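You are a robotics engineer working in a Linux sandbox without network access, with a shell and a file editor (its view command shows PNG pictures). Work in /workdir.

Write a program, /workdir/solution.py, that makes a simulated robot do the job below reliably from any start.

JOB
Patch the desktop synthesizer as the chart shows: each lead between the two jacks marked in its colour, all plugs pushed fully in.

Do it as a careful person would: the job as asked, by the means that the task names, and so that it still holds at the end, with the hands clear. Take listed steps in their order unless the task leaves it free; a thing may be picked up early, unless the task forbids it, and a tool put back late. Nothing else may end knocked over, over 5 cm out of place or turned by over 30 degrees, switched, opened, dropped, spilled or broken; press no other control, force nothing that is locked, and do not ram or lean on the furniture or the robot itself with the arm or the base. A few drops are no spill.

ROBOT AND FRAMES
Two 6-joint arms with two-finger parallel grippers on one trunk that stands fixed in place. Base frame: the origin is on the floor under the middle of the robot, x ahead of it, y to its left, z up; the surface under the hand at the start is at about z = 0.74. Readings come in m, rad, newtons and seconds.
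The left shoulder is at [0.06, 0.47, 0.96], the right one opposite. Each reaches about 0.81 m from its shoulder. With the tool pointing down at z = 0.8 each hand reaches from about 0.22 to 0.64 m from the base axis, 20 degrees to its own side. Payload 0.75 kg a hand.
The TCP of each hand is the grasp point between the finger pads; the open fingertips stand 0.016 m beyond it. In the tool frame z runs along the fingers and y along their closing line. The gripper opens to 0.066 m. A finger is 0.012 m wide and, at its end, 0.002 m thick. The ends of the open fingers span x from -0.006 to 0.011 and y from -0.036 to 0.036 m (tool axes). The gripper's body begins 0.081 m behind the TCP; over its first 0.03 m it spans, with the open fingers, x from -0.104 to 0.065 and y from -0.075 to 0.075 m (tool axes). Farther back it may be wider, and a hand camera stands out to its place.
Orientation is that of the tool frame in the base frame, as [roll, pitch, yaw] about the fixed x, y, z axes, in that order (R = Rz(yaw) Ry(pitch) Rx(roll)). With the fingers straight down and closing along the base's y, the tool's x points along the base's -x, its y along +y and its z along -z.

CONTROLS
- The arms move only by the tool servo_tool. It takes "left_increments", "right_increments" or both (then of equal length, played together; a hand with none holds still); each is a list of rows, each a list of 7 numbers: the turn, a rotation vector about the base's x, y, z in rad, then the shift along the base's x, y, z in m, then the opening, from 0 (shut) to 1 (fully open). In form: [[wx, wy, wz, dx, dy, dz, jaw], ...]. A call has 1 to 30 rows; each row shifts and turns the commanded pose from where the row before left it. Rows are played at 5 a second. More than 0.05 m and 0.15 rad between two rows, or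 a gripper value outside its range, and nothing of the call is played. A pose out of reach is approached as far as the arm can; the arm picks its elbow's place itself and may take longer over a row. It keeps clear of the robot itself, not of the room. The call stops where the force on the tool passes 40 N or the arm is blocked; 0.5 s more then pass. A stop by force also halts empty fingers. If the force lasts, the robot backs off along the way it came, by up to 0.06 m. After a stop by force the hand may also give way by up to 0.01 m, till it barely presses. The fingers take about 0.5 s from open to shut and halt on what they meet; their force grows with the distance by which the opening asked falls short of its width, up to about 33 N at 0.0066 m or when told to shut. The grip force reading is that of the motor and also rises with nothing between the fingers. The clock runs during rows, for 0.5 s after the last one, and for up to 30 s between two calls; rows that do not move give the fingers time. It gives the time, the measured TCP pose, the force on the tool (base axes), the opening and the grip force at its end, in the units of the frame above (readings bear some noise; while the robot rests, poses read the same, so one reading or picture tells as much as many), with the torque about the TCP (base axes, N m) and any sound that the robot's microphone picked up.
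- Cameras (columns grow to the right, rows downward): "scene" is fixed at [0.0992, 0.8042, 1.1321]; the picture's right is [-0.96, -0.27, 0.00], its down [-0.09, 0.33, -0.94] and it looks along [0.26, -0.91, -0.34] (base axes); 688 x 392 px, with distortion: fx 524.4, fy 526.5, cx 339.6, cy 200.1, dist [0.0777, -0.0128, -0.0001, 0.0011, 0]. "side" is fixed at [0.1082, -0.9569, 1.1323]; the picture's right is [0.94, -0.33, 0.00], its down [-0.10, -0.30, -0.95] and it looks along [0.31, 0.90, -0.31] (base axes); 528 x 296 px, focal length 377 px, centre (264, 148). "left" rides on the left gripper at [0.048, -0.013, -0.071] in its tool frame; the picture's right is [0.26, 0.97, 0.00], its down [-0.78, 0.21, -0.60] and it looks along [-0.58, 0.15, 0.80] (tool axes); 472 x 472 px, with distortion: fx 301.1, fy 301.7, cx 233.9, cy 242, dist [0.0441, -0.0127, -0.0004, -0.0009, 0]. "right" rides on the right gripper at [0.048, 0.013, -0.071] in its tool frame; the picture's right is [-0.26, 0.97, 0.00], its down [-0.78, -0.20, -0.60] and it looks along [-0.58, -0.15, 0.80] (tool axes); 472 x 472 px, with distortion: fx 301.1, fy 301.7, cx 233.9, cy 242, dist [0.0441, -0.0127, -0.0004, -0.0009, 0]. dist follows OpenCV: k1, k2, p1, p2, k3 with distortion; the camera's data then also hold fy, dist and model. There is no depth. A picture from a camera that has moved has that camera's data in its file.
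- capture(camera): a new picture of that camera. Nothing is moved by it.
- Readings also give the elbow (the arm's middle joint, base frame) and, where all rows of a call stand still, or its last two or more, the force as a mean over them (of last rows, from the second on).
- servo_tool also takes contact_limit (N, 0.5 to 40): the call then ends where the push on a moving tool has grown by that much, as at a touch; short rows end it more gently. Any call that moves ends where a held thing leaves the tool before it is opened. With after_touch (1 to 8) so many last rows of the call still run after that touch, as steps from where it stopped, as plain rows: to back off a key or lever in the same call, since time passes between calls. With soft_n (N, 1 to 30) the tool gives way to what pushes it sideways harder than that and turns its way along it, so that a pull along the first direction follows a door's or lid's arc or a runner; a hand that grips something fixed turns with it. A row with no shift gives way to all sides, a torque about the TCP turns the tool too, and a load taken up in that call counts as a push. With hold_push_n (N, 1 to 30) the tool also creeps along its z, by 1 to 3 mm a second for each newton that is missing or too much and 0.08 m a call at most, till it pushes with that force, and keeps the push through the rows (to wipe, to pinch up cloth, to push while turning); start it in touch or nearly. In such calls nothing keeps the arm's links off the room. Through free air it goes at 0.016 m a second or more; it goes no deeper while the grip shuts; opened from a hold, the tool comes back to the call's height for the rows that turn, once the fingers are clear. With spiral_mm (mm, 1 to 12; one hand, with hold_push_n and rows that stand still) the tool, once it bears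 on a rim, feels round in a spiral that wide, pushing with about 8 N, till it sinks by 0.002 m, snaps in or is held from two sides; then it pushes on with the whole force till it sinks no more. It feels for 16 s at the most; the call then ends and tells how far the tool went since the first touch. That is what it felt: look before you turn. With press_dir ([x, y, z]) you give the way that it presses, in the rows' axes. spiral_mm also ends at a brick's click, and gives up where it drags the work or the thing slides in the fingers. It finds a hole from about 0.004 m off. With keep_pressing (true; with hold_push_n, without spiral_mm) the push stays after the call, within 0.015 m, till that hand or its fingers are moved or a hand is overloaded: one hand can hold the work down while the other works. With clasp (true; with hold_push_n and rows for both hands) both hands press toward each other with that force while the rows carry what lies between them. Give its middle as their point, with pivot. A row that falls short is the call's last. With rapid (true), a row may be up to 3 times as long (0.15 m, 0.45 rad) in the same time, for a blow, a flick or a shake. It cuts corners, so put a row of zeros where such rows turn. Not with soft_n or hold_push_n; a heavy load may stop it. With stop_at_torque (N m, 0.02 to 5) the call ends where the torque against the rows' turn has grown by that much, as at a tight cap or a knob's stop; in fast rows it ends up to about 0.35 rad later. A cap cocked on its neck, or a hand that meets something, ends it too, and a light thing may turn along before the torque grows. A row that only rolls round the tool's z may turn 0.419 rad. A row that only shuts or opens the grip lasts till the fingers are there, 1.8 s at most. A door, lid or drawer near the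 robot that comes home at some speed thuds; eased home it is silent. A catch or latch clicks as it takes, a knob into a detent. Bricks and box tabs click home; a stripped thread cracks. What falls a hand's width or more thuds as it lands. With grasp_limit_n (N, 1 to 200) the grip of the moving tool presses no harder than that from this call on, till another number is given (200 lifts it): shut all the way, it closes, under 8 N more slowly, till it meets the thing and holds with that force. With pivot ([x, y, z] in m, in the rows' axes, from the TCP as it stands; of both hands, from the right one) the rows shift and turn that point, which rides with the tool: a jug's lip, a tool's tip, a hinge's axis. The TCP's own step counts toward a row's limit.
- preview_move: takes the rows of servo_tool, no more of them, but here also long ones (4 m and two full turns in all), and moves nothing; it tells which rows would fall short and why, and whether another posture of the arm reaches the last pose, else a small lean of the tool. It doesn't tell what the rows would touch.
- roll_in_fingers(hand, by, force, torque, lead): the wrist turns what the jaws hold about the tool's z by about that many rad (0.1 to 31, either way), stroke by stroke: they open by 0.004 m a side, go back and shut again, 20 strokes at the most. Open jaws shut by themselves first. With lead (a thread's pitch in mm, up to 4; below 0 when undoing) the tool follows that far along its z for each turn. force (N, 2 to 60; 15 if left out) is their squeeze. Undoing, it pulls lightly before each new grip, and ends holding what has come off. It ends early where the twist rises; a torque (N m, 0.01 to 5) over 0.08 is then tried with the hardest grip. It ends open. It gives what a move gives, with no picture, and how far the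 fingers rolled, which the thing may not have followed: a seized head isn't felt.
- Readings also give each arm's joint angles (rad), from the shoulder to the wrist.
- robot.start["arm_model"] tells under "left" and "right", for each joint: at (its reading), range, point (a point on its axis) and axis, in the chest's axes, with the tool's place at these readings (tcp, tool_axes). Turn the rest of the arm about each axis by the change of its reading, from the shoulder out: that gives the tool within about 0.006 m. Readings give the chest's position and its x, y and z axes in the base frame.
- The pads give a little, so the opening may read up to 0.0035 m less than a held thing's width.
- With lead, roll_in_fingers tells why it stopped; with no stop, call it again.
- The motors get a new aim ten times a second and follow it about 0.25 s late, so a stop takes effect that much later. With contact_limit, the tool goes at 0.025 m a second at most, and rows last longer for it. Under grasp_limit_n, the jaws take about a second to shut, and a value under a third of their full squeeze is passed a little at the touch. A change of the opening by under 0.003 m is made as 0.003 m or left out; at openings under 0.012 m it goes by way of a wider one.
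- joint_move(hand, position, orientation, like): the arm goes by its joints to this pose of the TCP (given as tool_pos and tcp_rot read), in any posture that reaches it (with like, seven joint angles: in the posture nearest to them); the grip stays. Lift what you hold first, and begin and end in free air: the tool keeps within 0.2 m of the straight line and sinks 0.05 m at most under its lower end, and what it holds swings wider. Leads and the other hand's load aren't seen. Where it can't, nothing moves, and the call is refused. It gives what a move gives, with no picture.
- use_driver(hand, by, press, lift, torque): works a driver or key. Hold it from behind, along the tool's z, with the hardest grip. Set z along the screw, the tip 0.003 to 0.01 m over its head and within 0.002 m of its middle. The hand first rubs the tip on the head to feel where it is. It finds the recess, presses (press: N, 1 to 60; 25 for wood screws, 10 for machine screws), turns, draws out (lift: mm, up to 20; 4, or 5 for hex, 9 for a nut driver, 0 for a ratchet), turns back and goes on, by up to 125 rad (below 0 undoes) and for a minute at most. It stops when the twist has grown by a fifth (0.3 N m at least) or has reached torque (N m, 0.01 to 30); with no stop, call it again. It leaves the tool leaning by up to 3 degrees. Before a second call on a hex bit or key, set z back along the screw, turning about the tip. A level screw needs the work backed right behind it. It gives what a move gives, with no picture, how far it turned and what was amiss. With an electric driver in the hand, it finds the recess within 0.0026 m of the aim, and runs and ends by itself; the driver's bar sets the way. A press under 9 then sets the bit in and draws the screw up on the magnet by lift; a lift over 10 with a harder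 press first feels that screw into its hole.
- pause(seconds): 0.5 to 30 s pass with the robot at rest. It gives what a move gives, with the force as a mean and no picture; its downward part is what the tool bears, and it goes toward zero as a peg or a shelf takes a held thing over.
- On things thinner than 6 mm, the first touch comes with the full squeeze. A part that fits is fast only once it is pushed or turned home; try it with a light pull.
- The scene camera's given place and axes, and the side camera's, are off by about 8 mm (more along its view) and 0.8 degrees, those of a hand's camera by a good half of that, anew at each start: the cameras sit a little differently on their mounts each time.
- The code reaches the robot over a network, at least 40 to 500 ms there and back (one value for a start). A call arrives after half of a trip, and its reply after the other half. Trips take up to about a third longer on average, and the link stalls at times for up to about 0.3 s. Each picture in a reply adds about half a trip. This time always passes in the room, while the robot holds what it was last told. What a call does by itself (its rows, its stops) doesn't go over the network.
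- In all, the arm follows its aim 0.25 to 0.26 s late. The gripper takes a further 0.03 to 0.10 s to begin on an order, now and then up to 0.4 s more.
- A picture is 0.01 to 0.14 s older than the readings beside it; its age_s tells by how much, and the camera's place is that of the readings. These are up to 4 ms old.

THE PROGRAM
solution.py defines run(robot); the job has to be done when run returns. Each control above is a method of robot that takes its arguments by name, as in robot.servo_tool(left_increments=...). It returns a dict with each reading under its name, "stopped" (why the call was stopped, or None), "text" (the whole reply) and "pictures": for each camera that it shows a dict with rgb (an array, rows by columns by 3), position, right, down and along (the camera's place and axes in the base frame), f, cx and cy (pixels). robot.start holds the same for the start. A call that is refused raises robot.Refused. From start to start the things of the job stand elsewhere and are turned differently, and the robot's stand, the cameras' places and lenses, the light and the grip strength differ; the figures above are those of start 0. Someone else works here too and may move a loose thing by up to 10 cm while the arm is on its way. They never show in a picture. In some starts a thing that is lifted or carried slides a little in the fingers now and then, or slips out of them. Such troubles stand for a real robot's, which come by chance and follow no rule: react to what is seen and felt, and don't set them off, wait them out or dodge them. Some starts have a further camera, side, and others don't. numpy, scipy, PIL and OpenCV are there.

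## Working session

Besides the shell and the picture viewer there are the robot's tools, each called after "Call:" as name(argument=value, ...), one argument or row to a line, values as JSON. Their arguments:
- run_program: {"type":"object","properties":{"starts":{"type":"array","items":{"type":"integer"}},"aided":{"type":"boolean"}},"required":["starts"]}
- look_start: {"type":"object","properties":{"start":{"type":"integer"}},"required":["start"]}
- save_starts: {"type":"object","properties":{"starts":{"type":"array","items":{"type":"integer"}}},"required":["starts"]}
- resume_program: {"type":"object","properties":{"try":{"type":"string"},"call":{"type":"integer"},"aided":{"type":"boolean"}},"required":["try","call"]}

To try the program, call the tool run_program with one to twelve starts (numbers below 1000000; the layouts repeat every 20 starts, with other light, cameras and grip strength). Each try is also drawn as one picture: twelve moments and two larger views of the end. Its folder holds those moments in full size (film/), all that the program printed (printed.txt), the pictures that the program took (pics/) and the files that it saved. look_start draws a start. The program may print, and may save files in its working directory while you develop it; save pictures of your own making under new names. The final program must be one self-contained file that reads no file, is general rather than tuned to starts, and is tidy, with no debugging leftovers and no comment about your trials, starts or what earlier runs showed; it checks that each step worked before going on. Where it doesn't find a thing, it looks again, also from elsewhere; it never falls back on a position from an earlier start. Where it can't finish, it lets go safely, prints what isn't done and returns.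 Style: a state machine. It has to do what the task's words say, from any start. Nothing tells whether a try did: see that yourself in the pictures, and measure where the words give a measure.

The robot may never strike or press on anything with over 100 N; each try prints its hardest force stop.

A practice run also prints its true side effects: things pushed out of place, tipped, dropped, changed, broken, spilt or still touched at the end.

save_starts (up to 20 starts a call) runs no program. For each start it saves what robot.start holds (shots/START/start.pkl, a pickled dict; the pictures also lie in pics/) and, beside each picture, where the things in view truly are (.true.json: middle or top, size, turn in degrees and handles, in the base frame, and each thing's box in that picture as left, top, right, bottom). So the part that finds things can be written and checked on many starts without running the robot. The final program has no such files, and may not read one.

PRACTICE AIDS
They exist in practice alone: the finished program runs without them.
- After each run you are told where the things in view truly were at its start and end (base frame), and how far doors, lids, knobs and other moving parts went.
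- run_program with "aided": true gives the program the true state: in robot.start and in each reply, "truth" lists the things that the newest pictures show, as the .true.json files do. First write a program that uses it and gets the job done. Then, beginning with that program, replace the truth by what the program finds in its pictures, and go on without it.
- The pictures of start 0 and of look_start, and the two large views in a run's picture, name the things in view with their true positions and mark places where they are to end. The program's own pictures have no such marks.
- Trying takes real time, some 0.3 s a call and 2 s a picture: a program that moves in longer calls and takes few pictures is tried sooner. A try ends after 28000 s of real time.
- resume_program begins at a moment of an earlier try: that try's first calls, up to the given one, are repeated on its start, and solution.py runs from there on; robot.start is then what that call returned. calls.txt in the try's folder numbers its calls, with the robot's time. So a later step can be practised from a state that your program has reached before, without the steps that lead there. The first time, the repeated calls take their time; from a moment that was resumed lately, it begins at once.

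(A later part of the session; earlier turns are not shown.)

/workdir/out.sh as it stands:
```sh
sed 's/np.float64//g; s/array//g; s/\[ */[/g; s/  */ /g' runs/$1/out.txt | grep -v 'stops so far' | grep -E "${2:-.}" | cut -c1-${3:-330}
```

Call:
run_program(
  starts=[0,11,13,15,3,1],
  aided=true,
)

```text
start 0: the program ran to its end; ended at 949 s after 588 calls; force stops 0; side effects: none; picture: runs/020_start0/film.png
truly, at the start (base frame, m): green patch lead middle [0.356, 0.277, 0.751]; green patch plug middle [0.225, 0.292, 0.755], turned -89.0 degrees; green patch plug middle [0.225, 0.257, 0.755], turned -89.0 degrees; red patch lead middle [0.357, 0.207, 0.751]; red patch plug middle [0.226, 0.222, 0.755], turned -89.0 degrees; red patch plug middle [0.227, 0.187, 0.755], turned -89.0 degrees; white patch lead middle [0.358, 0.137, 0.751]; white patch plug middle [0.227, 0.152, 0.755], turned -89.0 degrees; white patch plug middle [0.228, 0.117, 0.755], turned -89.0 degrees; yellow patch lead middle [0.366, -0.283, 0.751]; yellow patch plug middle [0.235, -0.268, 0.755], turned -89.0 degrees; yellow patch plug middle [0.236, -0.303, 0.755], turned -89.0 degrees; orange patch lead middle [0.368, -0.353, 0.751]; orange patch plug middle [0.237, -0.338, 0.755], turned -89.0 degrees; orange patch plug middle [0.237, -0.373, 0.755], turned -89.0 degrees; blue patch lead middle [0.369, -0.423, 0.751]
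truly, at the end (base frame, m): green patch lead middle [0.429, -0.078, 0.799]; green patch plug middle [0.35, -0.047, 0.801], turned -122.0 degrees; green patch plug middle [0.351, -0.099, 0.801], turned -118.0 degrees; red patch lead middle [0.43, 0.016, 0.826]; red patch plug middle [0.348, 0.057, 0.801], turned -176.0 degrees; red patch plug middle [0.349, 0.005, 0.801], turned -117.0 degrees; white patch lead middle [0.292, -0.127, 0.815]; white patch plug middle [0.352, -0.203, 0.801], turned -131.0 degrees; white patch plug middle [0.309, -0.099, 0.801], turned 113.0 degrees; yellow patch lead middle [0.385, -0.04, 0.84]; yellow patch plug middle [0.306, 0.056, 0.801], turned 178.0 degrees; yellow patch plug middle [0.351, -0.151, 0.802], turned -90.0 degrees; orange patch lead middle [0.392, -0.159, 0.842]; orange patch plug middle [0.31, -0.203, 0.801], turned -90.0 degrees; orange patch plug middle [0.309, -0.152, 0.801], turned -23.0 degrees; blue patch lead middle [0.384, -0.091, 0.846]

start 11: the program ran to its end; ended at 1450 s after 734 calls; force stops 0; side effects: none; picture: runs/020_start11/film.png
truly, at the start (base frame, m): green patch lead middle [0.473, 0.219, 0.751]; green patch plug middle [0.342, 0.237, 0.755], turned -90.0 degrees; green patch plug middle [0.342, 0.202, 0.755], turned -90.0 degrees; red patch lead middle [0.472, 0.149, 0.751]; red patch plug middle [0.342, 0.167, 0.755], turned -90.0 degrees; red patch plug middle [0.342, 0.132, 0.755], turned -90.0 degrees; white patch lead middle [0.472, 0.079, 0.751]; white patch plug middle [0.341, 0.097, 0.755], turned -90.0 degrees; white patch plug middle [0.341, 0.062, 0.755], turned -90.0 degrees; yellow patch lead middle [0.469, -0.341, 0.751]; yellow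 patch plug middle [0.339, -0.323, 0.755], turned -90.0 degrees; yellow patch plug middle [0.338, -0.358, 0.755], turned -90.0 degrees; orange patch lead middle [0.469, -0.411, 0.751]; orange patch plug middle [0.338, -0.393, 0.755], turned -90.0 degrees; orange patch plug middle [0.338, -0.428, 0.755], turned -90.0 degrees; blue patch lead middle [0.468, -0.481, 0.751]
truly, at the end (base frame, m): green patch lead middle [0.54, -0.132, 0.853]; green patch plug middle [0.458, -0.157, 0.801], turned 125.0 degrees; green patch plug middle [0.458, -0.105, 0.801], turned -168.0 degrees; red patch lead middle [0.539, -0.036, 0.814]; red patch plug middle [0.459, -0.001, 0.801], turned -157.0 degrees; red patch plug middle [0.459, -0.053, 0.801], turned -106.0 degrees; white patch lead middle [0.501, -0.176, 0.866]; white patch plug middle [0.458, -0.261, 0.801], turned 95.0 degrees; white patch plug middle [0.416, -0.157, 0.801], turned -177.0 degrees; yellow patch lead middle [0.479, -0.112, 0.823]; yellow patch plug middle [0.417, -0.001, 0.801], turned -178.0 degrees; yellow patch plug middle [0.458, -0.209, 0.801], turned -84.0 degrees; orange patch lead middle [0.498, -0.225, 0.863]; orange patch plug middle [0.416, -0.26, 0.801], turned -95.0 degrees; orange patch plug middle [0.416, -0.208, 0.801], turned -26.0 degrees; blue patch lead middle [0.513, -0.059, 0.837]

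start 13: the program ran to its end; ended at 1239 s after 721 calls; force stops 0; side effects: none; picture: runs/020_start13/film.png
truly, at the start (base frame, m): green patch lead middle [0.514, 0.265, 0.751]; green patch plug middle [0.384, 0.281, 0.755], turned -89.0 degrees; green patch plug middle [0.384, 0.246, 0.755], turned -89.0 degrees; red patch lead middle [0.515, 0.195, 0.751]; red patch plug middle [0.384, 0.211, 0.755], turned -89.0 degrees; red patch plug middle [0.385, 0.176, 0.755], turned -89.0 degrees; white patch lead middle [0.516, 0.125, 0.751]; white patch plug middle [0.385, 0.141, 0.755], turned -89.0 degrees; white patch plug middle [0.385, 0.106, 0.755], turned -89.0 degrees; yellow patch lead middle [0.52, -0.295, 0.751]; yellow patch plug middle [0.389, -0.279, 0.755], turned -89.0 degrees; yellow patch plug middle [0.39, -0.314, 0.755], turned -89.0 degrees; orange patch lead middle [0.521, -0.365, 0.751]; orange patch plug middle [0.39, -0.349, 0.755], turned -89.0 degrees; orange patch plug middle [0.39, -0.384, 0.755], turned -89.0 degrees; blue patch lead middle [0.522, -0.436, 0.751]
truly, at the end (base frame, m): green patch lead middle [0.586, -0.095, 0.852]; green patch plug middle [0.506, -0.111, 0.801], turned 107.0 degrees; green patch plug middle [0.506, -0.059, 0.801], turned 171.0 degrees; red patch lead middle [0.58, 0.002, 0.814]; red patch plug middle [0.505, -0.007, 0.801], turned 141.0 degrees; red patch plug middle [0.504, 0.045, 0.801], turned -105.0 degrees; white patch lead middle [0.565, -0.131, 0.859]; white patch plug middle [0.464, -0.112, 0.801], turned -91.0 degrees; white patch plug middle [0.508, -0.215, 0.801], turned 163.0 degrees; yellow patch lead middle [0.536, -0.058, 0.833]; yellow patch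 plug middle [0.462, 0.044, 0.801], turned -132.0 degrees; yellow patch plug middle [0.507, -0.163, 0.801], turned -94.0 degrees; orange patch lead middle [0.544, -0.171, 0.863]; orange patch plug middle [0.466, -0.216, 0.801], turned -92.0 degrees; orange patch plug middle [0.465, -0.164, 0.801], turned 63.0 degrees; blue patch lead middle [0.568, -0.014, 0.846]

start 15: the program ran to its end; ended at 1120 s after 629 calls; force stops 0; side effects: none; picture: runs/020_start15/film.png
truly, at the start (base frame, m): green patch lead middle [0.474, 0.379, 0.751]; green patch plug middle [0.343, 0.397, 0.755], turned -90.0 degrees; green patch plug middle [0.343, 0.362, 0.755], turned -90.0 degrees; red patch lead middle [0.474, 0.309, 0.751]; red patch plug middle [0.343, 0.327, 0.755], turned -90.0 degrees; red patch plug middle [0.343, 0.292, 0.755], turned -90.0 degrees; white patch lead middle [0.474, 0.239, 0.751]; white patch plug middle [0.343, 0.257, 0.755], turned -90.0 degrees; white patch plug middle [0.343, 0.222, 0.755], turned -90.0 degrees; yellow patch lead middle [0.473, -0.181, 0.751]; yellow patch plug middle [0.343, -0.163, 0.755], turned -90.0 degrees; yellow patch plug middle [0.343, -0.198, 0.755], turned -90.0 degrees; orange patch lead middle [0.473, -0.251, 0.751]; orange patch plug middle [0.342, -0.233, 0.755], turned -90.0 degrees; orange patch plug middle [0.342, -0.268, 0.755], turned -90.0 degrees; blue patch lead middle [0.473, -0.321, 0.751]
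truly, at the end (base frame, m): green patch lead middle [0.544, 0.03, 0.839]; green patch plug middle [0.461, 0.004, 0.801], turned -157.0 degrees; green patch plug middle [0.461, 0.056, 0.801], turned -102.0 degrees; red patch lead middle [0.537, 0.114, 0.82]; red patch plug middle [0.461, 0.108, 0.801], turned 159.0 degrees; red patch plug middle [0.461, 0.16, 0.801], turned -103.0 degrees; white patch lead middle [0.482, -0.035, 0.833]; white patch plug middle [0.461, -0.1, 0.801], turned -119.0 degrees; white patch plug middle [0.419, 0.004, 0.801], turned 108.0 degrees; yellow patch lead middle [0.503, 0.053, 0.859]; yellow patch plug middle [0.419, 0.16, 0.801], turned -159.0 degrees; yellow patch plug middle [0.461, -0.048, 0.801], turned -81.0 degrees; orange patch lead middle [0.501, -0.06, 0.84]; orange patch plug middle [0.419, -0.1, 0.801], turned -90.0 degrees; orange patch plug middle [0.419, -0.048, 0.801], turned -20.0 degrees; blue patch lead middle [0.525, 0.1, 0.838]

start 3: the program ran to its end; ended at 1459 s after 878 calls; force stops 0; side effects: none; picture: runs/020_start3/film.png
truly, at the start (base frame, m): green patch lead middle [0.411, 0.374, 0.751]; green patch plug middle [0.28, 0.391, 0.755], turned -90.0 degrees; green patch plug middle [0.28, 0.356, 0.755], turned -90.0 degrees; red patch lead middle [0.411, 0.304, 0.751]; red patch plug middle [0.28, 0.321, 0.755], turned -90.0 degrees; red patch plug middle [0.28, 0.286, 0.755], turned -90.0 degrees; white patch lead middle [0.411, 0.234, 0.751]; white patch plug middle [0.28, 0.251, 0.755], turned -90.0 degrees; white patch plug middle [0.281, 0.216, 0.755], turned -90.0 degrees; yellow patch lead middle [0.413, -0.186, 0.751]; yellow patch plug middle [0.282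, -0.169, 0.755], turned -90.0 degrees; yellow patch plug middle [0.282, -0.204, 0.755], turned -90.0 degrees; orange patch lead middle [0.413, -0.256, 0.751]; orange patch plug middle [0.282, -0.239, 0.755], turned -90.0 degrees; orange patch plug middle [0.282, -0.274, 0.755], turned -90.0 degrees; blue patch lead middle [0.413, -0.326, 0.751]
truly, at the end (base frame, m): green patch lead middle [0.482, 0.024, 0.849]; green patch plug middle [0.4, -0.002, 0.801], turned -163.0 degrees; green patch plug middle [0.4, 0.05, 0.801], turned -90.0 degrees; red patch lead middle [0.478, 0.117, 0.816]; red patch plug middle [0.4, 0.102, 0.801], turned 165.0 degrees; red patch plug middle [0.4, 0.154, 0.801], turned -98.0 degrees; white patch lead middle [0.411, 0.234, 0.751]; white patch plug middle [0.28, 0.251, 0.755], turned -90.0 degrees; white patch plug middle [0.281, 0.216, 0.755], turned -90.0 degrees; yellow patch lead middle [0.426, 0.047, 0.824]; yellow patch plug middle [0.357, 0.154, 0.801], turned 171.0 degrees; yellow patch plug middle [0.401, -0.054, 0.801], turned -66.0 degrees; orange patch lead middle [0.354, -0.082, 0.829]; orange patch plug middle [0.359, -0.054, 0.801], turned -138.0 degrees; orange patch plug middle [0.359, -0.106, 0.801], turned -61.0 degrees; blue patch lead middle [0.462, 0.094, 0.845]
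Trouble: the yellow plug was missed
Trouble: the yellow plug was missed
Trouble: the right hand was held back: stopped in row 3 (right hand): the held thing left the tool; the commanded pose is now the measured one
Trouble: the yellow plug was missed
Trouble: the white plug can't be gripped where it lies
Trouble: the white plug can't be gripped where it lies
Trouble: the white plug can't be gripped where it lies
Trouble: the white plug can't be gripped where it lies
Trouble: no free white plug was found
Trouble: no free white plug was found
Trouble: no free white plug was found
Trouble: no free white plug was found
Trouble: no free white plug was found
Trouble: no free white plug was found
Not done: no white plug is in the jack of column 4, row 3.
Not done: no white plug is in the jack of column 6, row 2.

start 1: the program ran to its end; ended at 1796 s after 919 calls; force stops 1, the hardest at 40 N; side effects: none; picture: runs/020_start1/film.png
truly, at the start (base frame, m): green patch lead middle [0.467, 0.326, 0.751]; green patch plug middle [0.336, 0.343, 0.755], turned -89.0 degrees; green patch plug middle [0.336, 0.308, 0.755], turned -90.0 degrees; red patch lead middle [0.468, 0.256, 0.751]; red patch plug middle [0.337, 0.273, 0.755], turned -89.0 degrees; red patch plug middle [0.337, 0.238, 0.755], turned -90.0 degrees; white patch lead middle [0.468, 0.186, 0.751]; white patch plug middle [0.337, 0.203, 0.755], turned -89.0 degrees; white patch plug middle [0.338, 0.168, 0.755], turned -90.0 degrees; yellow patch lead middle [0.472, -0.234, 0.751]; yellow patch plug middle [0.341, -0.217, 0.755], turned -89.0 degrees; yellow patch plug middle [0.341, -0.252, 0.755], turned -90.0 degrees; orange patch lead middle [0.473, -0.304, 0.751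]; orange patch plug middle [0.342, -0.287, 0.755], turned -89.0 degrees; orange patch plug middle [0.342, -0.322, 0.755], turned -90.0 degrees; blue patch lead middle [0.473, -0.374, 0.751]
truly, at the end (base frame, m): green patch lead middle [0.544, -0.023, 0.84]; green patch plug middle [0.457, 0.002, 0.801], turned -120.0 degrees; green patch plug middle [0.456, -0.05, 0.801], turned -116.0 degrees; red patch lead middle [0.537, 0.065, 0.825]; red patch plug middle [0.457, 0.054, 0.801], turned 152.0 degrees; red patch plug middle [0.458, 0.106, 0.801], turned -92.0 degrees; white patch lead middle [0.425, -0.089, 0.811]; white patch plug middle [0.456, -0.154, 0.801], turned 156.0 degrees; white patch plug middle [0.415, -0.05, 0.801], turned -37.0 degrees; yellow patch lead middle [0.455, -0.026, 0.823]; yellow patch plug middle [0.416, 0.106, 0.801], turned -161.0 degrees; yellow patch plug middle [0.456, -0.102, 0.801], turned -89.0 degrees; orange patch lead middle [0.458, -0.137, 0.842]; orange patch plug middle [0.414, -0.102, 0.801], turned -155.0 degrees; orange patch plug middle [0.414, -0.154, 0.802], turned -91.0 degrees; blue patch lead middle [0.52, 0.045, 0.847]
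Trouble: the white plug was missed
Trouble: the left hand was held back: stopped in row 3 (left hand): the force on the tool passed its limit at 40 N (the readings are from after the stop); the commanded pose is now the measured one
```

```bash
cd /workdir; python3 summ.py 020
```

```text
020_start0 | gr31#3 l 11N! s-0.2 | gr21#13 ltw0.12 cwu w u L 9N! s0.4 | wh51#25 l cwu L 11N! s-0.1 | wh32#39 lpin1.85 O 6N! s-0.1 | re11#51 l 7N! s-0.4 | re01#61 ltw0.12 L 9N! s-0.0 | ye41#72 r cwu u L 6N! s-0.3 | ye02#83 rbar-1.57 O O 8N! s-0.1 | or52#97 r 8N! s-0.1 | or42#107 r L 9N! s-0.5 | bl30#118 r 9N! s1.6 | bl12#128 rpin1.57 O 10N! s-0.0 INSPECT || END 12 t 948.7 real 2220 

020_start1 | re01#3 l 7N! s1.1 | re11#13 l 9N! s1.0 | ye41#23 r 25N! s0.3 | ye02#33 rpin1.57 O 17N! s-0.2 | bl30#45 r L 11N! s-0.2 | bl12#56 rtw-0.12 26N! s0.5 | gr31#66 l 9N! s0.1 | gr21#76 ltw0.12 L 10N! s-0.3 | wh51#87 rbar1.57 F r F r F r F lpin1.85 O <<480 p155 the white plug was missed>> LAY | wh32#107 l 16N! s3.9 TAKE_AGAIN 15N! s4.2 TAKE_AGAIN 15N! s4.9 TAKE_AGAIN 15N! s4.6 TAKE_AGAIN L 11N! s3.0 TAKE_AGAIN c <<684 p200 STOP stopped in row 3 (left hand): the force on the tool passed its limit at 40 N (the readings are from after>> <<684 p200 the left hand was held back: stopped in row 3 (left hand): the force on the tool passed its lim>> LAY F ltw-0.12 23N! s-1.3 | wh51#160 lpin1.85 O L 9N! s1.0 | or52#173 r L 9N! s-1.6 | or42#184 rtw-0.12 F rpin1.57 O 8N! s0.3 INSPECT || END 12 t 1795.4 real 3753 

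020_start11 | re11#3 l 9N! s-0.3 | re01#13 ltw0.12 10N! s-0.4 | ye41#23 r 26N! s0.0 | ye02#33 rpin1.57 O 10N! s-0.3 | bl30#45 r cwu c O O cwu w u L 21N! s1.4 | bl12#65 r L 9N! s0.4 | gr21#76 lpin1.85 O cwu w u L 26N! s-0.2 | gr31#90 lpin1.57 O L L 18N! s1.8 | wh32#104 lpin1.85 O 27N! s1.6 | wh51#116 lpin1.57 O cwu w u L L 18N! s0.1 | or52#131 r 23N! s-0.1 | or42#141 r cwu w u L 9N! s-0.2 INSPECT || END 12 t 1449.3 real 3183 

020_start13 | re01#3 l 10N! s0.2 | re11#13 l 9N! s1.3 | ye41#23 r L L 18N! s1.3 | ye02#35 rpin1.57 O 8N! s-0.1 | bl30#47 r 7N! s0.3 | bl12#57 rtw-0.12 7N! s0.2 | gr21#67 lpin1.85 O 18N! s-0.3 | gr31#79 lpin-1.57 F lpin1.57 O cwu w u w u L L L w u L L L 10N! s1.2 | wh51#105 lpin1.85 O cwu w u L 7N! s-0.3 | wh32#119 l 11N! s-0.1 | or52#129 r 16N! s-0.4 | or42#139 r cwu w u L 10N! s-0.0 INSPECT || END 12 t 1238.8 real 2766 

020_start15 | re01#3 l L 8N! s1.3 | re11#14 l L L 12N! s1.2 | bl30#26 r 11N! s1.2 | bl12#36 rtw-0.12 9N! s-0.3 | gr21#46 l L L w u L L L w u L 10N! s-0.1 | gr31#66 ltw0.24 9N! s1.1 | wh51#76 l 9N! s-0.1 | wh32#86 lpin1.85 O 10N! s-0.3 | ye41#98 r 10N! s-0.1 | ye02#108 rpin1.85 O 7N! s-0.3 | or52#120 r 23N! s-0.3 | or42#130 r NOSNAP s-0.2 INSPECT || END 12 t 1119.7 real 2555 

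020_start3 | re01#3 l 8N! s0.1 | re11#13 l L L 11N! s1.3 | ye41#25 r 12N! s-0.6 | ye02#35 rpin1.57 O <<165 p52 the yellow plug was missed>> LAY F rpin-1.85 <<186 p55 the yellow plug was missed>> F rpin1.85 <<198 p58 STOP stopped in row 3 (right hand): the held thing left the tool; the commanded pose is now the measured one>> <<198 p58 the right hand was held back: stopped in row 3 (right hand): the held thing left the tool; the >> F rpin1.57 <<211 p61 the yellow plug was missed>> F rpin1.85 F rpin-1.57 O 8N! s0.2 | bl30#73 r 9N! s0.9 | bl12#83 rtw-0.24 13N! s0.7 | gr21#93 l 10N! s-0.0 | gr31#103 ltw0.12 8N! s1.0 | wh51#113 <<436 p133 the white plug can't be gripped where it lies>> F <<452 p140 the white plug can't be gripped where it lies>> F lpin-1.57 F <<520 p168 the white plug can't be gripped where it lies>> F <<536 p175 the white plug can't be gripped where it lies>> F <<573 p192 no free white plug was found>> | or52#135 rpin1.85 O 9N! s-0.4 | or42#147 r F rtw-0.24 9N! s-0.6 | wh32#160 <<714 p238 no free white plug was found>> F <<752 p254 no free white plug was found>> F <<790 p270 no free white plug was found>> F <<828 p286 no free white plug was found>> F <<866 p302 no free white plug was found>> INSPECT <<878 p306 PRINT Not done: no white plug is in the jack of column 4, row 3.>> <<878 p306 PRINT Not done: no white plug is in the jack of column 6, row 2.>> || END 10 t 1459.4 real 2617 
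```

```bash
cd /workdir; sh out.sh 020_start3 . 200 | awk '/#35 /,/#65 /' | head -70; sh out.sh 020_start3 . 200 | awk '/#113 /,/#135 /' | head -60
```

```text
[144 p45] #35 find yellow (0, 2) left az0.0 t233
[148 p47] lying [77, 73] [-117. -179. -35.] yaw-175 dip3 moved [0.7 -0.8 1.6] err[7. 2. 2.] Tdip0
[148 p47] #37 pick right at0.021 sw1.57 tw0.0 for left az0.0
[150 p48] lying [73] [-118. -179. -34.] yaw-173 dip3 moved [0.6 -0.2 0.4] err[6. 2. 2.] Tdip0
[151 p48] settle [0.7 0. 0.7]
[152 p48] settle [0.5 0.6 -1.1]
[153 p48] shut right 0.002 [-1.9 -3. 3.7]
[154 p48] #38 offer 
[154 p48] meeting axis [-0.79 0.16 -0.6 ] 0.86 105 [1.4 0.4 1.6 -0.8 1. 1.9] [0.7 0.7 1.4 1.2 1.4 -0.9]
[155 p48] #39 take_over 
[159 p50] meas 9-1- [[28]] 1 held 90.2 [24.9 1.5 0.2] T95/54
[162 p52] meas 9-1- [[24]] 1 held 87.2 [25.9 3.7 -0. ] T95/51
[163 p52] settle [0.7 1. 0.9]
[164 p52] settle [0.3 0. 0.4]
[165 p52] shut left 0.0 [1.9 -1.5 2.9]
[165 p52] PRINT Trouble: the yellow plug was missed
[165 p52] #40 recover 
[168 p52] #41 lay 
[169 p52] lay at [0. -230. -36.] yaw-90 dip-0
[172 p52] settle [1.3 -0.4 1.1]
[173 p52] settle [-2.2 2. -0. ]
[175 p52] #43 find yellow (0, 2) left az0.0 t296
[179 p54] lying [84, 78] [-4. -238. -36.] yaw-74 dip3 moved [-0.1 0.7 0.7] err[5. 6. 1.] Tdip2
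[179 p54] #45 pick right at0.021 sw-1.85 tw0.0 for left az0.0
[181 p55] lying [74] [-4. -239. -36.] yaw-75 dip3 moved [-0.5 1. 0.1] err[6. 5. 1.] Tdip2
[182 p55] settle [-0.4 2.3 -0. ]
[185 p55] settle [-4. 0.3 2.2] [1.5 1.6 1.6] [-0.1 0.5 0.9]
[186 p55] shut right 0.0066 [-17.4 -10.8 28.9]
[186 p55] PRINT Trouble: the yellow plug was missed
[186 p55] #46 recover 
[188 p55] #48 find yellow (0, 2) left az0.0 t323
[192 p57] lying [76, 72] [-15. -240. -36.] yaw-78 dip3 moved [0.6 1.2 0.9] err[5. 5. 1.] Tdip3
[192 p57] #50 pick right at0.021 sw1.85 tw0.0 for left az0.0
[194 p58] lying [73] [-16. -241. -35.] yaw-79 dip3 moved [-0.3 0.6 0.6] err[4. 4. 2.] Tdip3
[195 p58] settle [1. 1.7 0.5]
[198 p58] STOP stopped in row 3 (right hand): the held thing left the tool; the commanded pose is now the measured one
[198 p58] PRINT Trouble: the right hand was held back: stopped in row 3 (right hand): the held thing left the tool; the commanded pose is now the measured one
[198 p58] #51 recover 
[200 p58] #53 find yellow (0, 2) left az0.0 t346
[204 p60] lying [83, 76] [-14. -241. -36.] yaw-79 dip3 moved [0.9 1.2 0.3] err[6. 5. 0.] Tdip3
[204 p60] #55 pick right at0.021 sw1.57 tw0.0 for left az0.0
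[206 p61] lying [75] [-16. -241. -36.] yaw-78 dip3 moved [-0.6 0.6 0.4] err[4. 5. 1.] Tdip3
[207 p61] settle [-1.9 0.9 1.1] [-1.4 0.8 0.7] [0.6 1.3 1. ]
[210 p61] settle [-3.3 1.6 1.6] [-1.4 1.2 1.3] [0.4 -0.4 1. ]
[211 p61] shut right 0.0101 [-13.6 -5.9 22.2]
[211 p61] PRINT Trouble: the yellow plug was missed
[211 p61] #56 recover 
[213 p61] #58 find yellow (0, 2) left az0.0 t374
[217 p63] lying [82, 77] [-16. -241. -35.] yaw-79 dip4 moved [-0.3 1.4 1.3] err[6. 5. 0.] Tdip4
[217 p63] lying [39, 41] [-18. -231. -40.] yaw100 dip-25 moved [1.7 0.9 -3.2] err[4. 15. -4.] Tdip4
[217 p63] #60 pick right at0.021 sw1.85 tw0.0 for left az0.0
[219 p64] #61 find yellow (0, 2) left az0.0 t390
[223 p66] lying [81, 74] [-16. -241. -35.] yaw-79 dip5 moved [-0.3 1.2 1.3] err[6. 5. 0.] Tdip4
[223 p66] #63 pick right at0.021 sw-1.57 tw0.0 for left az0.0
[225 p67] lying [79] [-16. -244. -36.] yaw-80 dip4 moved [-0.7 1.5 -0.3] err[6. 3. 0.] Tdip4
[226 p67] settle [0.7 1.2 1.1]
[228 p67] settle [-3.7 0.3 0.9] [0.8 -1.1 1. ]
[229 p67] shut right 0.0031 [-5.5 -2.4 10.6]
[230 p67] #64 offer 
[230 p67] meeting axis [-0.67 -0.47 -0.58] 0.86 -90 [0.8 0.2 2.2 1.4 0.7 1.9] [1.1 0.4 1.5 0.3 0.6 1. ]
[231 p67] #65 take_over 
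[419 p125] #113 find white (5, 1) right az0.1 t719
[430 p130] lying [0, 0] [149. -470. -37.] yaw-45 dip-0 moved [0. -0. -0.] err[277. -657. -0.] Tdip0
[436 p133] lying [26, 18] [-212. -400. -27.] yaw-89 dip0 moved [1.6 7.2 9.4] err[-85. -592. 9.] Tdip0
[436 p133] PRINT Trouble: the white plug can't be gripped where it lies
[436 p133] #115 recover 
[438 p133] #117 find white (5, 1) right az0.1 t748
[446 p137] lying [0, 0] [99. -615. -37.] yaw-48 dip-0 moved [0. -0. -0.] err[230. -803. -0.] Tdip0
[452 p140] lying [23, 23] [-210. -208. -22.] yaw-90 dip1 moved [7.7 10.4 14.5] err[-86. -401. 14.] Tdip0
[452 p140] PRINT Trouble: the white plug can't be gripped where it lies
[452 p140] #119 recover 
[454 p140] #121 find white (5, 1) right az0.1 t769
[464 p145] lying [0, 0] [149. -467. -37.] yaw-48 dip-0 moved [0. -0. -0.] err[277. -654. -0.] Tdip0
[470 p148] lying [0, 0] [97. -615. -37.] yaw-51 dip-0 moved [0. -0. -0.] err[228. -803. -0.] Tdip0
[478 p152] lying [37] [91. 165. -40.] yaw27 dip-1 moved [-3.8 0.4 -3.7] err[210. -23. -4.] Tdip0
[478 p152] #123 pick left at0.021 sw-1.57 tw0.0 for right az0.1
[481 p153] lying [21] [82. 173. -40.] yaw-178 dip-2 moved [-8.9 7.3 0.3] err[202. -16. -4.] Tdip0
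[481 p153] #124 find white (5, 1) right az0.1 t814
[520 p168] lying [26, 21] [-217. -407. -40.] yaw-89 dip-0 moved [-2.5 -2.1 -3. ] err[-89. -599. -3.] Tdip0
[520 p168] PRINT Trouble: the white plug can't be gripped where it lies
[520 p168] #126 recover 
[522 p168] #128 find white (5, 1) right az0.1 t892
[530 p172] lying [0, 0] [94. -614. -37.] yaw-51 dip-0 moved [0. -0. -0.] err[225. -802. -0.] Tdip0
[536 p175] lying [22, 27] [-223. -231. -49.] yaw-89 dip-0 moved [-4.2 -7.5 -12.5] err[-97. -423. -12.] Tdip0
[536 p175] PRINT Trouble: the white plug can't be gripped where it lies
[536 p175] #130 recover 
[538 p175] #132 find white (5, 1) right az0.1 t914
[548 p180] lying [0, 0] [146. -470. -36.] yaw-45 dip-0 moved [0. -0. -0.] err[275. -658. -0.] Tdip0
[552 p182] lying [0, 0] [98. -614. -36.] yaw-48 dip-0 moved [0. -0. -0.] err[228. -802. -0.] Tdip0
[573 p192] PRINT Trouble: no free white plug was found
[573 p192] #133 recover 
[575 p192] #135 find orange (5, 2) right az0.2 t968
```

```bash
cd /workdir && ls && wc -l src/*.py && cat mk.sh && cat dev.py && cat exp.py
```

```text
D.npy
base.py
cal.pkl
dev.py
draw.py
ed.py
exp.py
exp_obs.py
g.py
kin.py
lib.py
mk.sh
mont.py
out.sh
pair.py
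pics
recal.py
runs
shots
show.py
solution.py
src
src_v1
start0
summ.py
t1.py
t10.py
t11.py
t12.py
t13.py
t14.py
t15.py
t16.py
t17.py
t18.py
t19.py
t2.py
t20.py
t21.py
t22.py
t23.py
t24.py
t25.py
t26.py
t27.py
t28.py
t29.py
t3.py
t30.py
t31.py
t32.py
t33.py
t34.py
t35.py
t36.py
t37.py
t38.py
t39.py
t4.py
t40.py
t41.py
t42.py
t43.py
t44.py
t45.py
t46.py
t47.py
t48.py
t49.py
t5.py
t6.py
t7.py
t8.py
t9.py
v
zoom.py
  152 src/a_geom.py
   90 src/b_cam.py
  132 src/c_calib.py
  128 src/d_panel.py
   68 src/e_fingers.py
  196 src/f_plugs.py
   53 src/g_chart.py
   88 src/k_room.py
  248 src/m_hand.py
  261 src/n_plan.py
  492 src/p_job.py
 1908 total
cat src/[a-y]_*.py dev.py exp.py > solution.py


import pickle as _pk, traceback as _tb, time as _time, functools as _ft, builtins as _bi
np.set_printoptions(precision=4, suppress=True, linewidth=250)
_OUT=open('out.txt','w'); _CALLS=[]; _PICS=[]; _T=[0]; _STATES=[]; _TAG=['']; _BASE=[0]; _JOB=[None]
def note(*a):
    _bi.print(f'[{_BASE[0]+len(_CALLS)} p{len(_PICS)-1}]',*a,file=_OUT,flush=True)
def print(*a): note('PRINT',*a); _bi.print(*a)
def _mm(v): return (np.asarray(v)*1000).round(1)
class Spy:
    def __init__(s,r): s.r=r; s.start=r.start; s.Refused=r.Refused; s.truth=None
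    def __getattr__(s,n):
        def f(**k):
            rep=getattr(s.r,n)(**k); _T[0]=rep.get('time',_T[0])
            _CALLS.append((n,k,{a:b for a,b in rep.items() if a not in('pictures','truth')})); s.last=rep
            if n=='capture': s.raw=rep['pictures'][k['camera']]; s.truth=rep.get('truth')
            if rep.get('stopped'): note('STOP',rep['stopped'])
            ex=[l for l in rep['text'].split('\n') if not l.startswith(('left','right','chest','time','taken','stopped','stops so far'))]
            if n=='servo_tool' and ex: note('TEXT',ex)
            return rep
        return f
def _wrap(owner,name,after):
    g=globals(); old=g[name] if owner is None else getattr(owner,name)
    @_ft.wraps(old)
    def new(*a,**k):
        r=old(*a,**k)
        try: after(r,*a,**k)
        except Exception: note('DEVERR',_tb.format_exc())
        return r
    g.__setitem__(name,new) if owner is None else setattr(owner,name,new)
def _looked(p,self):
    c=self.calibration; raw=dict(self.robot.raw); raw['rgb']=np.asarray(raw['rgb'],np.uint8)
    _PICS.append(dict(raw=raw,side=self.side,joints=p.joints,opening=p.opening,x=c.x.copy(),cov=c.cov.astype(np.float32),call=_BASE[0]+len(_CALLS),truth=self.robot.truth,tag=_TAG[0],state=len(_STATES)-1))
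_wrap(Hand,'look',_looked)
_LAST={}
_wrap(None,'track_panel',lambda r,c,p,*a: _LAST.__setitem__(p.side,r))
def _truth(job,colour,place):
    T=[t for t in (job.hands['left'].robot.truth or []) if t['name']==colour+' patch plug']
    return min(T,key=lambda t:np.linalg.norm(np.array(t['centre'])-place)) if T else None
def _true(job,colour,place):
    t=_truth(job,colour,place); return '' if t is None else f"T{t['centre']} {t.get('tilt','')}"
_FITS=[]
_wrap(None,'fit_held_plug',lambda r,V,*g: _FITS.append([int(v.match(*r)[0]) for v in V[-2:]]))
def _measured(r,job,own=True):
    s=job.grip.side; rings=''.join(f"{len(_LAST[k])}{'+' if job.jack in _LAST[k] else '-'}" for k in (s,OTHER[s])); Rz=rot_z(job.way.azimuth); h=job.held; pose=job.hand.pose()
    t=_truth(job,h.colour,placed(h.middle,pose)); w=pose[1]@h.axis
    note('  meas',rings,_FITS,len(job.views),*(('tip',_mm(job.tip()@Rz),'tilt',np.degrees(w@Rz)[:2].round(1)) if own else ()),'held',round(np.degrees(swing_of(h)),1),_mm([(PAD-h.middle)@h.axis,(h.middle-PAD)@np.cross([0,1,0],h.axis),h.middle[1]]),'' if t is None else f"T{t.get('tilt')}/{np.degrees(np.arccos(-w[2])):.0f}"); _FITS.clear()
_wrap(Job,'measure',_measured)
def _desc(c,p): return f"{_mm(c.to_panel(p.middle)).round(0)} yaw{np.degrees(np.arctan2(p.axis[1],p.axis[0])):.0f} dip{np.degrees(np.arcsin(-p.axis[2])):.0f}"
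def _lying(r,V,m,a):
    job=_JOB[0]; t=_truth(job,job.colour,r[0][0])
    note('  lying',[int(v.match(*r)[0]) for v in V],_desc(job.calibration,Plug('',r[0][0],r[1][0])),'moved',_mm(r[0][0]-m),'' if t is None else f"err{_mm(r[0][0]+0.0025*r[1][0]*0-t['centre']).round(0)} Tdip{90-t.get('tilt',90)}")
_wrap(None,'fit_lying_plug',_lying)
_wrap(Job,'standing',lambda r,job,p,j: note('  standing',j,_mm(r[0]),np.int32(r[1]),_true(job,job.patch[j],job.calibration.jack(j))))
_wrap(None,'read_chart',lambda r,*a: note('  chart',len(r)))
_RES=[]
def _followed(r,h,aims,learn=1.0):
    if len(aims)==5 and np.allclose(aims[0],aims[1]): _RES.append(str(_mm(h.read_pose()[0]-forward(h.side,aims[-1])[0])))
_wrap(Hand,'follow',_followed)
_wrap(Hand,'settle',lambda r,*a: (note('  settle',*_RES),_RES.clear()))
_wrap(Hand,'set_jaw',lambda r,h,w: w==0 and note('  shut',h.side,h.opening,h.reading('ft_force')))
_wrap(None,'best_meeting',lambda m,G,T,held,*a: note('  meeting axis',(m.pose[1]@held.axis).round(2),m.grip.swing,round(np.degrees(m.roll)),G.posture(m.pose).round(1),T.posture(taking_pose(held,m.pose,m.grip,m.roll)).round(1)))
_wrap(None,'laying_place',lambda p,h,*a: note('  lay at',_desc(h.calibration,p)))
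_STEPS=[]
def _stepped(r,p,d):
    pos,rot=p.hand.read_pose(); Rz=rot_z(azimuth_of(rot))
    _STEPS.append(f"{p.depth*1000:.1f}/{p.force:.0f}({(((pos-p.start[0])@Rz)[0]*1000):.1f},{(((pos-p.start[0])@Rz)[1]*1000):.1f})"+('!' if p.snapped else ''))
_wrap(Push,'take_stock',_stepped)
def _freeze(x):
    if isinstance(x,tuple) and hasattr(x,'_fields'): return ('NT',type(x).__name__,[_freeze(v) for v in x])
    if isinstance(x,Counter): return ('CT',dict(x))
    if isinstance(x,dict): return ('D',[(_freeze(k),_freeze(v)) for k,v in x.items()])
    if isinstance(x,list): return ('L',[_freeze(v) for v in x])
    if isinstance(x,set): return ('S',[_freeze(v) for v in x])
    if isinstance(x,tuple): return ('T',[_freeze(v) for v in x])
    return ('V',x.copy() if isinstance(x,np.ndarray) else x)
def _thaw(x):
    k=x[0]
    if k=='NT': return globals()[x[1]](*[_thaw(v) for v in x[2]])
    if k=='CT': return Counter(x[1])
    if k=='D': return {_thaw(a):_thaw(b) for a,b in x[1]}
    if k in 'LTS': return dict(L=list,T=tuple,S=set)[k](_thaw(v) for v in x[1])
    return x[1]
def _snapshot(job):
    return dict(job=_freeze({k:v for k,v in job.__dict__.items() if k not in('hands','calibration','troubles','readings','views','push')}),cal=_freeze(job.calibration.__dict__),
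        hands={s:_freeze({k:v for k,v in h.__dict__.items() if k not in('robot','calibration','readings')}) for s,h in job.hands.items()},
        readings={k:v for k,v in job.hands['left'].readings.items() if k not in('pictures','truth','arm_model')})
def _restore(job,S):
    job.__dict__.update(_thaw(S['job'])); job.calibration.__dict__.update(_thaw(S['cal']))
    for s,h in job.hands.items(): h.__dict__.update(_thaw(S['hands'][s]))
    job.hands['left'].readings.update(S['readings'])
    if job.plug is not None:
        for v in job.lying.values():
            for k,p in enumerate(v):
                if np.allclose(p.middle,job.plug.middle): job.plug=p
class _Halt(BaseException): pass
def _state(name):
    old=getattr(Job,name)
    @_ft.wraps(old)
    def new(job):
        _TAG[0]=name; _STATES.append(dict(name=name,call=_BASE[0]+len(_CALLS),time=_T[0],**_snapshot(job)))
        if HALT(job,name): raise _Halt
        info=''
        if name=='find': info=f"{job.patch[job.jack]} {job.jack} {job.way.side} az{job.way.azimuth:.1f} t{_T[0]:.0f}"
        if name=='pick': info=f"{job.grip.side} at{job.grip.at} sw{job.grip.swing} tw{job.grip.twist} for {job.way.side} az{job.way.azimuth:.1f}"
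        if name in('watch','line_up'): info=f"az{job.way.azimuth:.1f}"
        if name not in('plan_grip','choose'): note(f'#{len(_STATES)-1}',name,info)
        try: return old(job)
        finally:
            if _STEPS: note('  push',' '.join(_STEPS)); _STEPS.clear()
    setattr(Job,name,new)
for _n in 'survey study_chart choose find plan_grip pick lay offer take_over carry watch line_up land press release take_again inspect recover let_go finish'.split():
    if hasattr(Job,_n): _state(_n)
RESUME=None
def HALT(job,name): return False
def run(robot):
    robot=Spy(robot); t0=_time.time()
    if RESUME:
        L=_pk.load(open(f'/workdir/runs/{RESUME[0]}/states.pkl','rb')); S=L['states'][RESUME[1]]; robot.start=L['start']; _BASE[0]=S['call']
    job=_JOB[0]=Job(robot)
    if RESUME: _restore(job,S); job.survey=getattr(job,RESUME[2] if len(RESUME)>2 else S['name'])
    try: job.run()
    except _Halt: note('HALT')
    except Exception: note(_tb.format_exc()); _bi.print(_tb.format_exc())
    note('END',len(job.seated),'t',_T[0],'real',round(_time.time()-t0))
    _pk.dump(dict(start=robot.start,states=_STATES),open('states.pkl','wb'))
    _pk.dump(dict(start=robot.start,calls=_CALLS,pics=_PICS,states=_STATES,mounts=job.calibration.mounts),open('log.pkl','wb'))
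```

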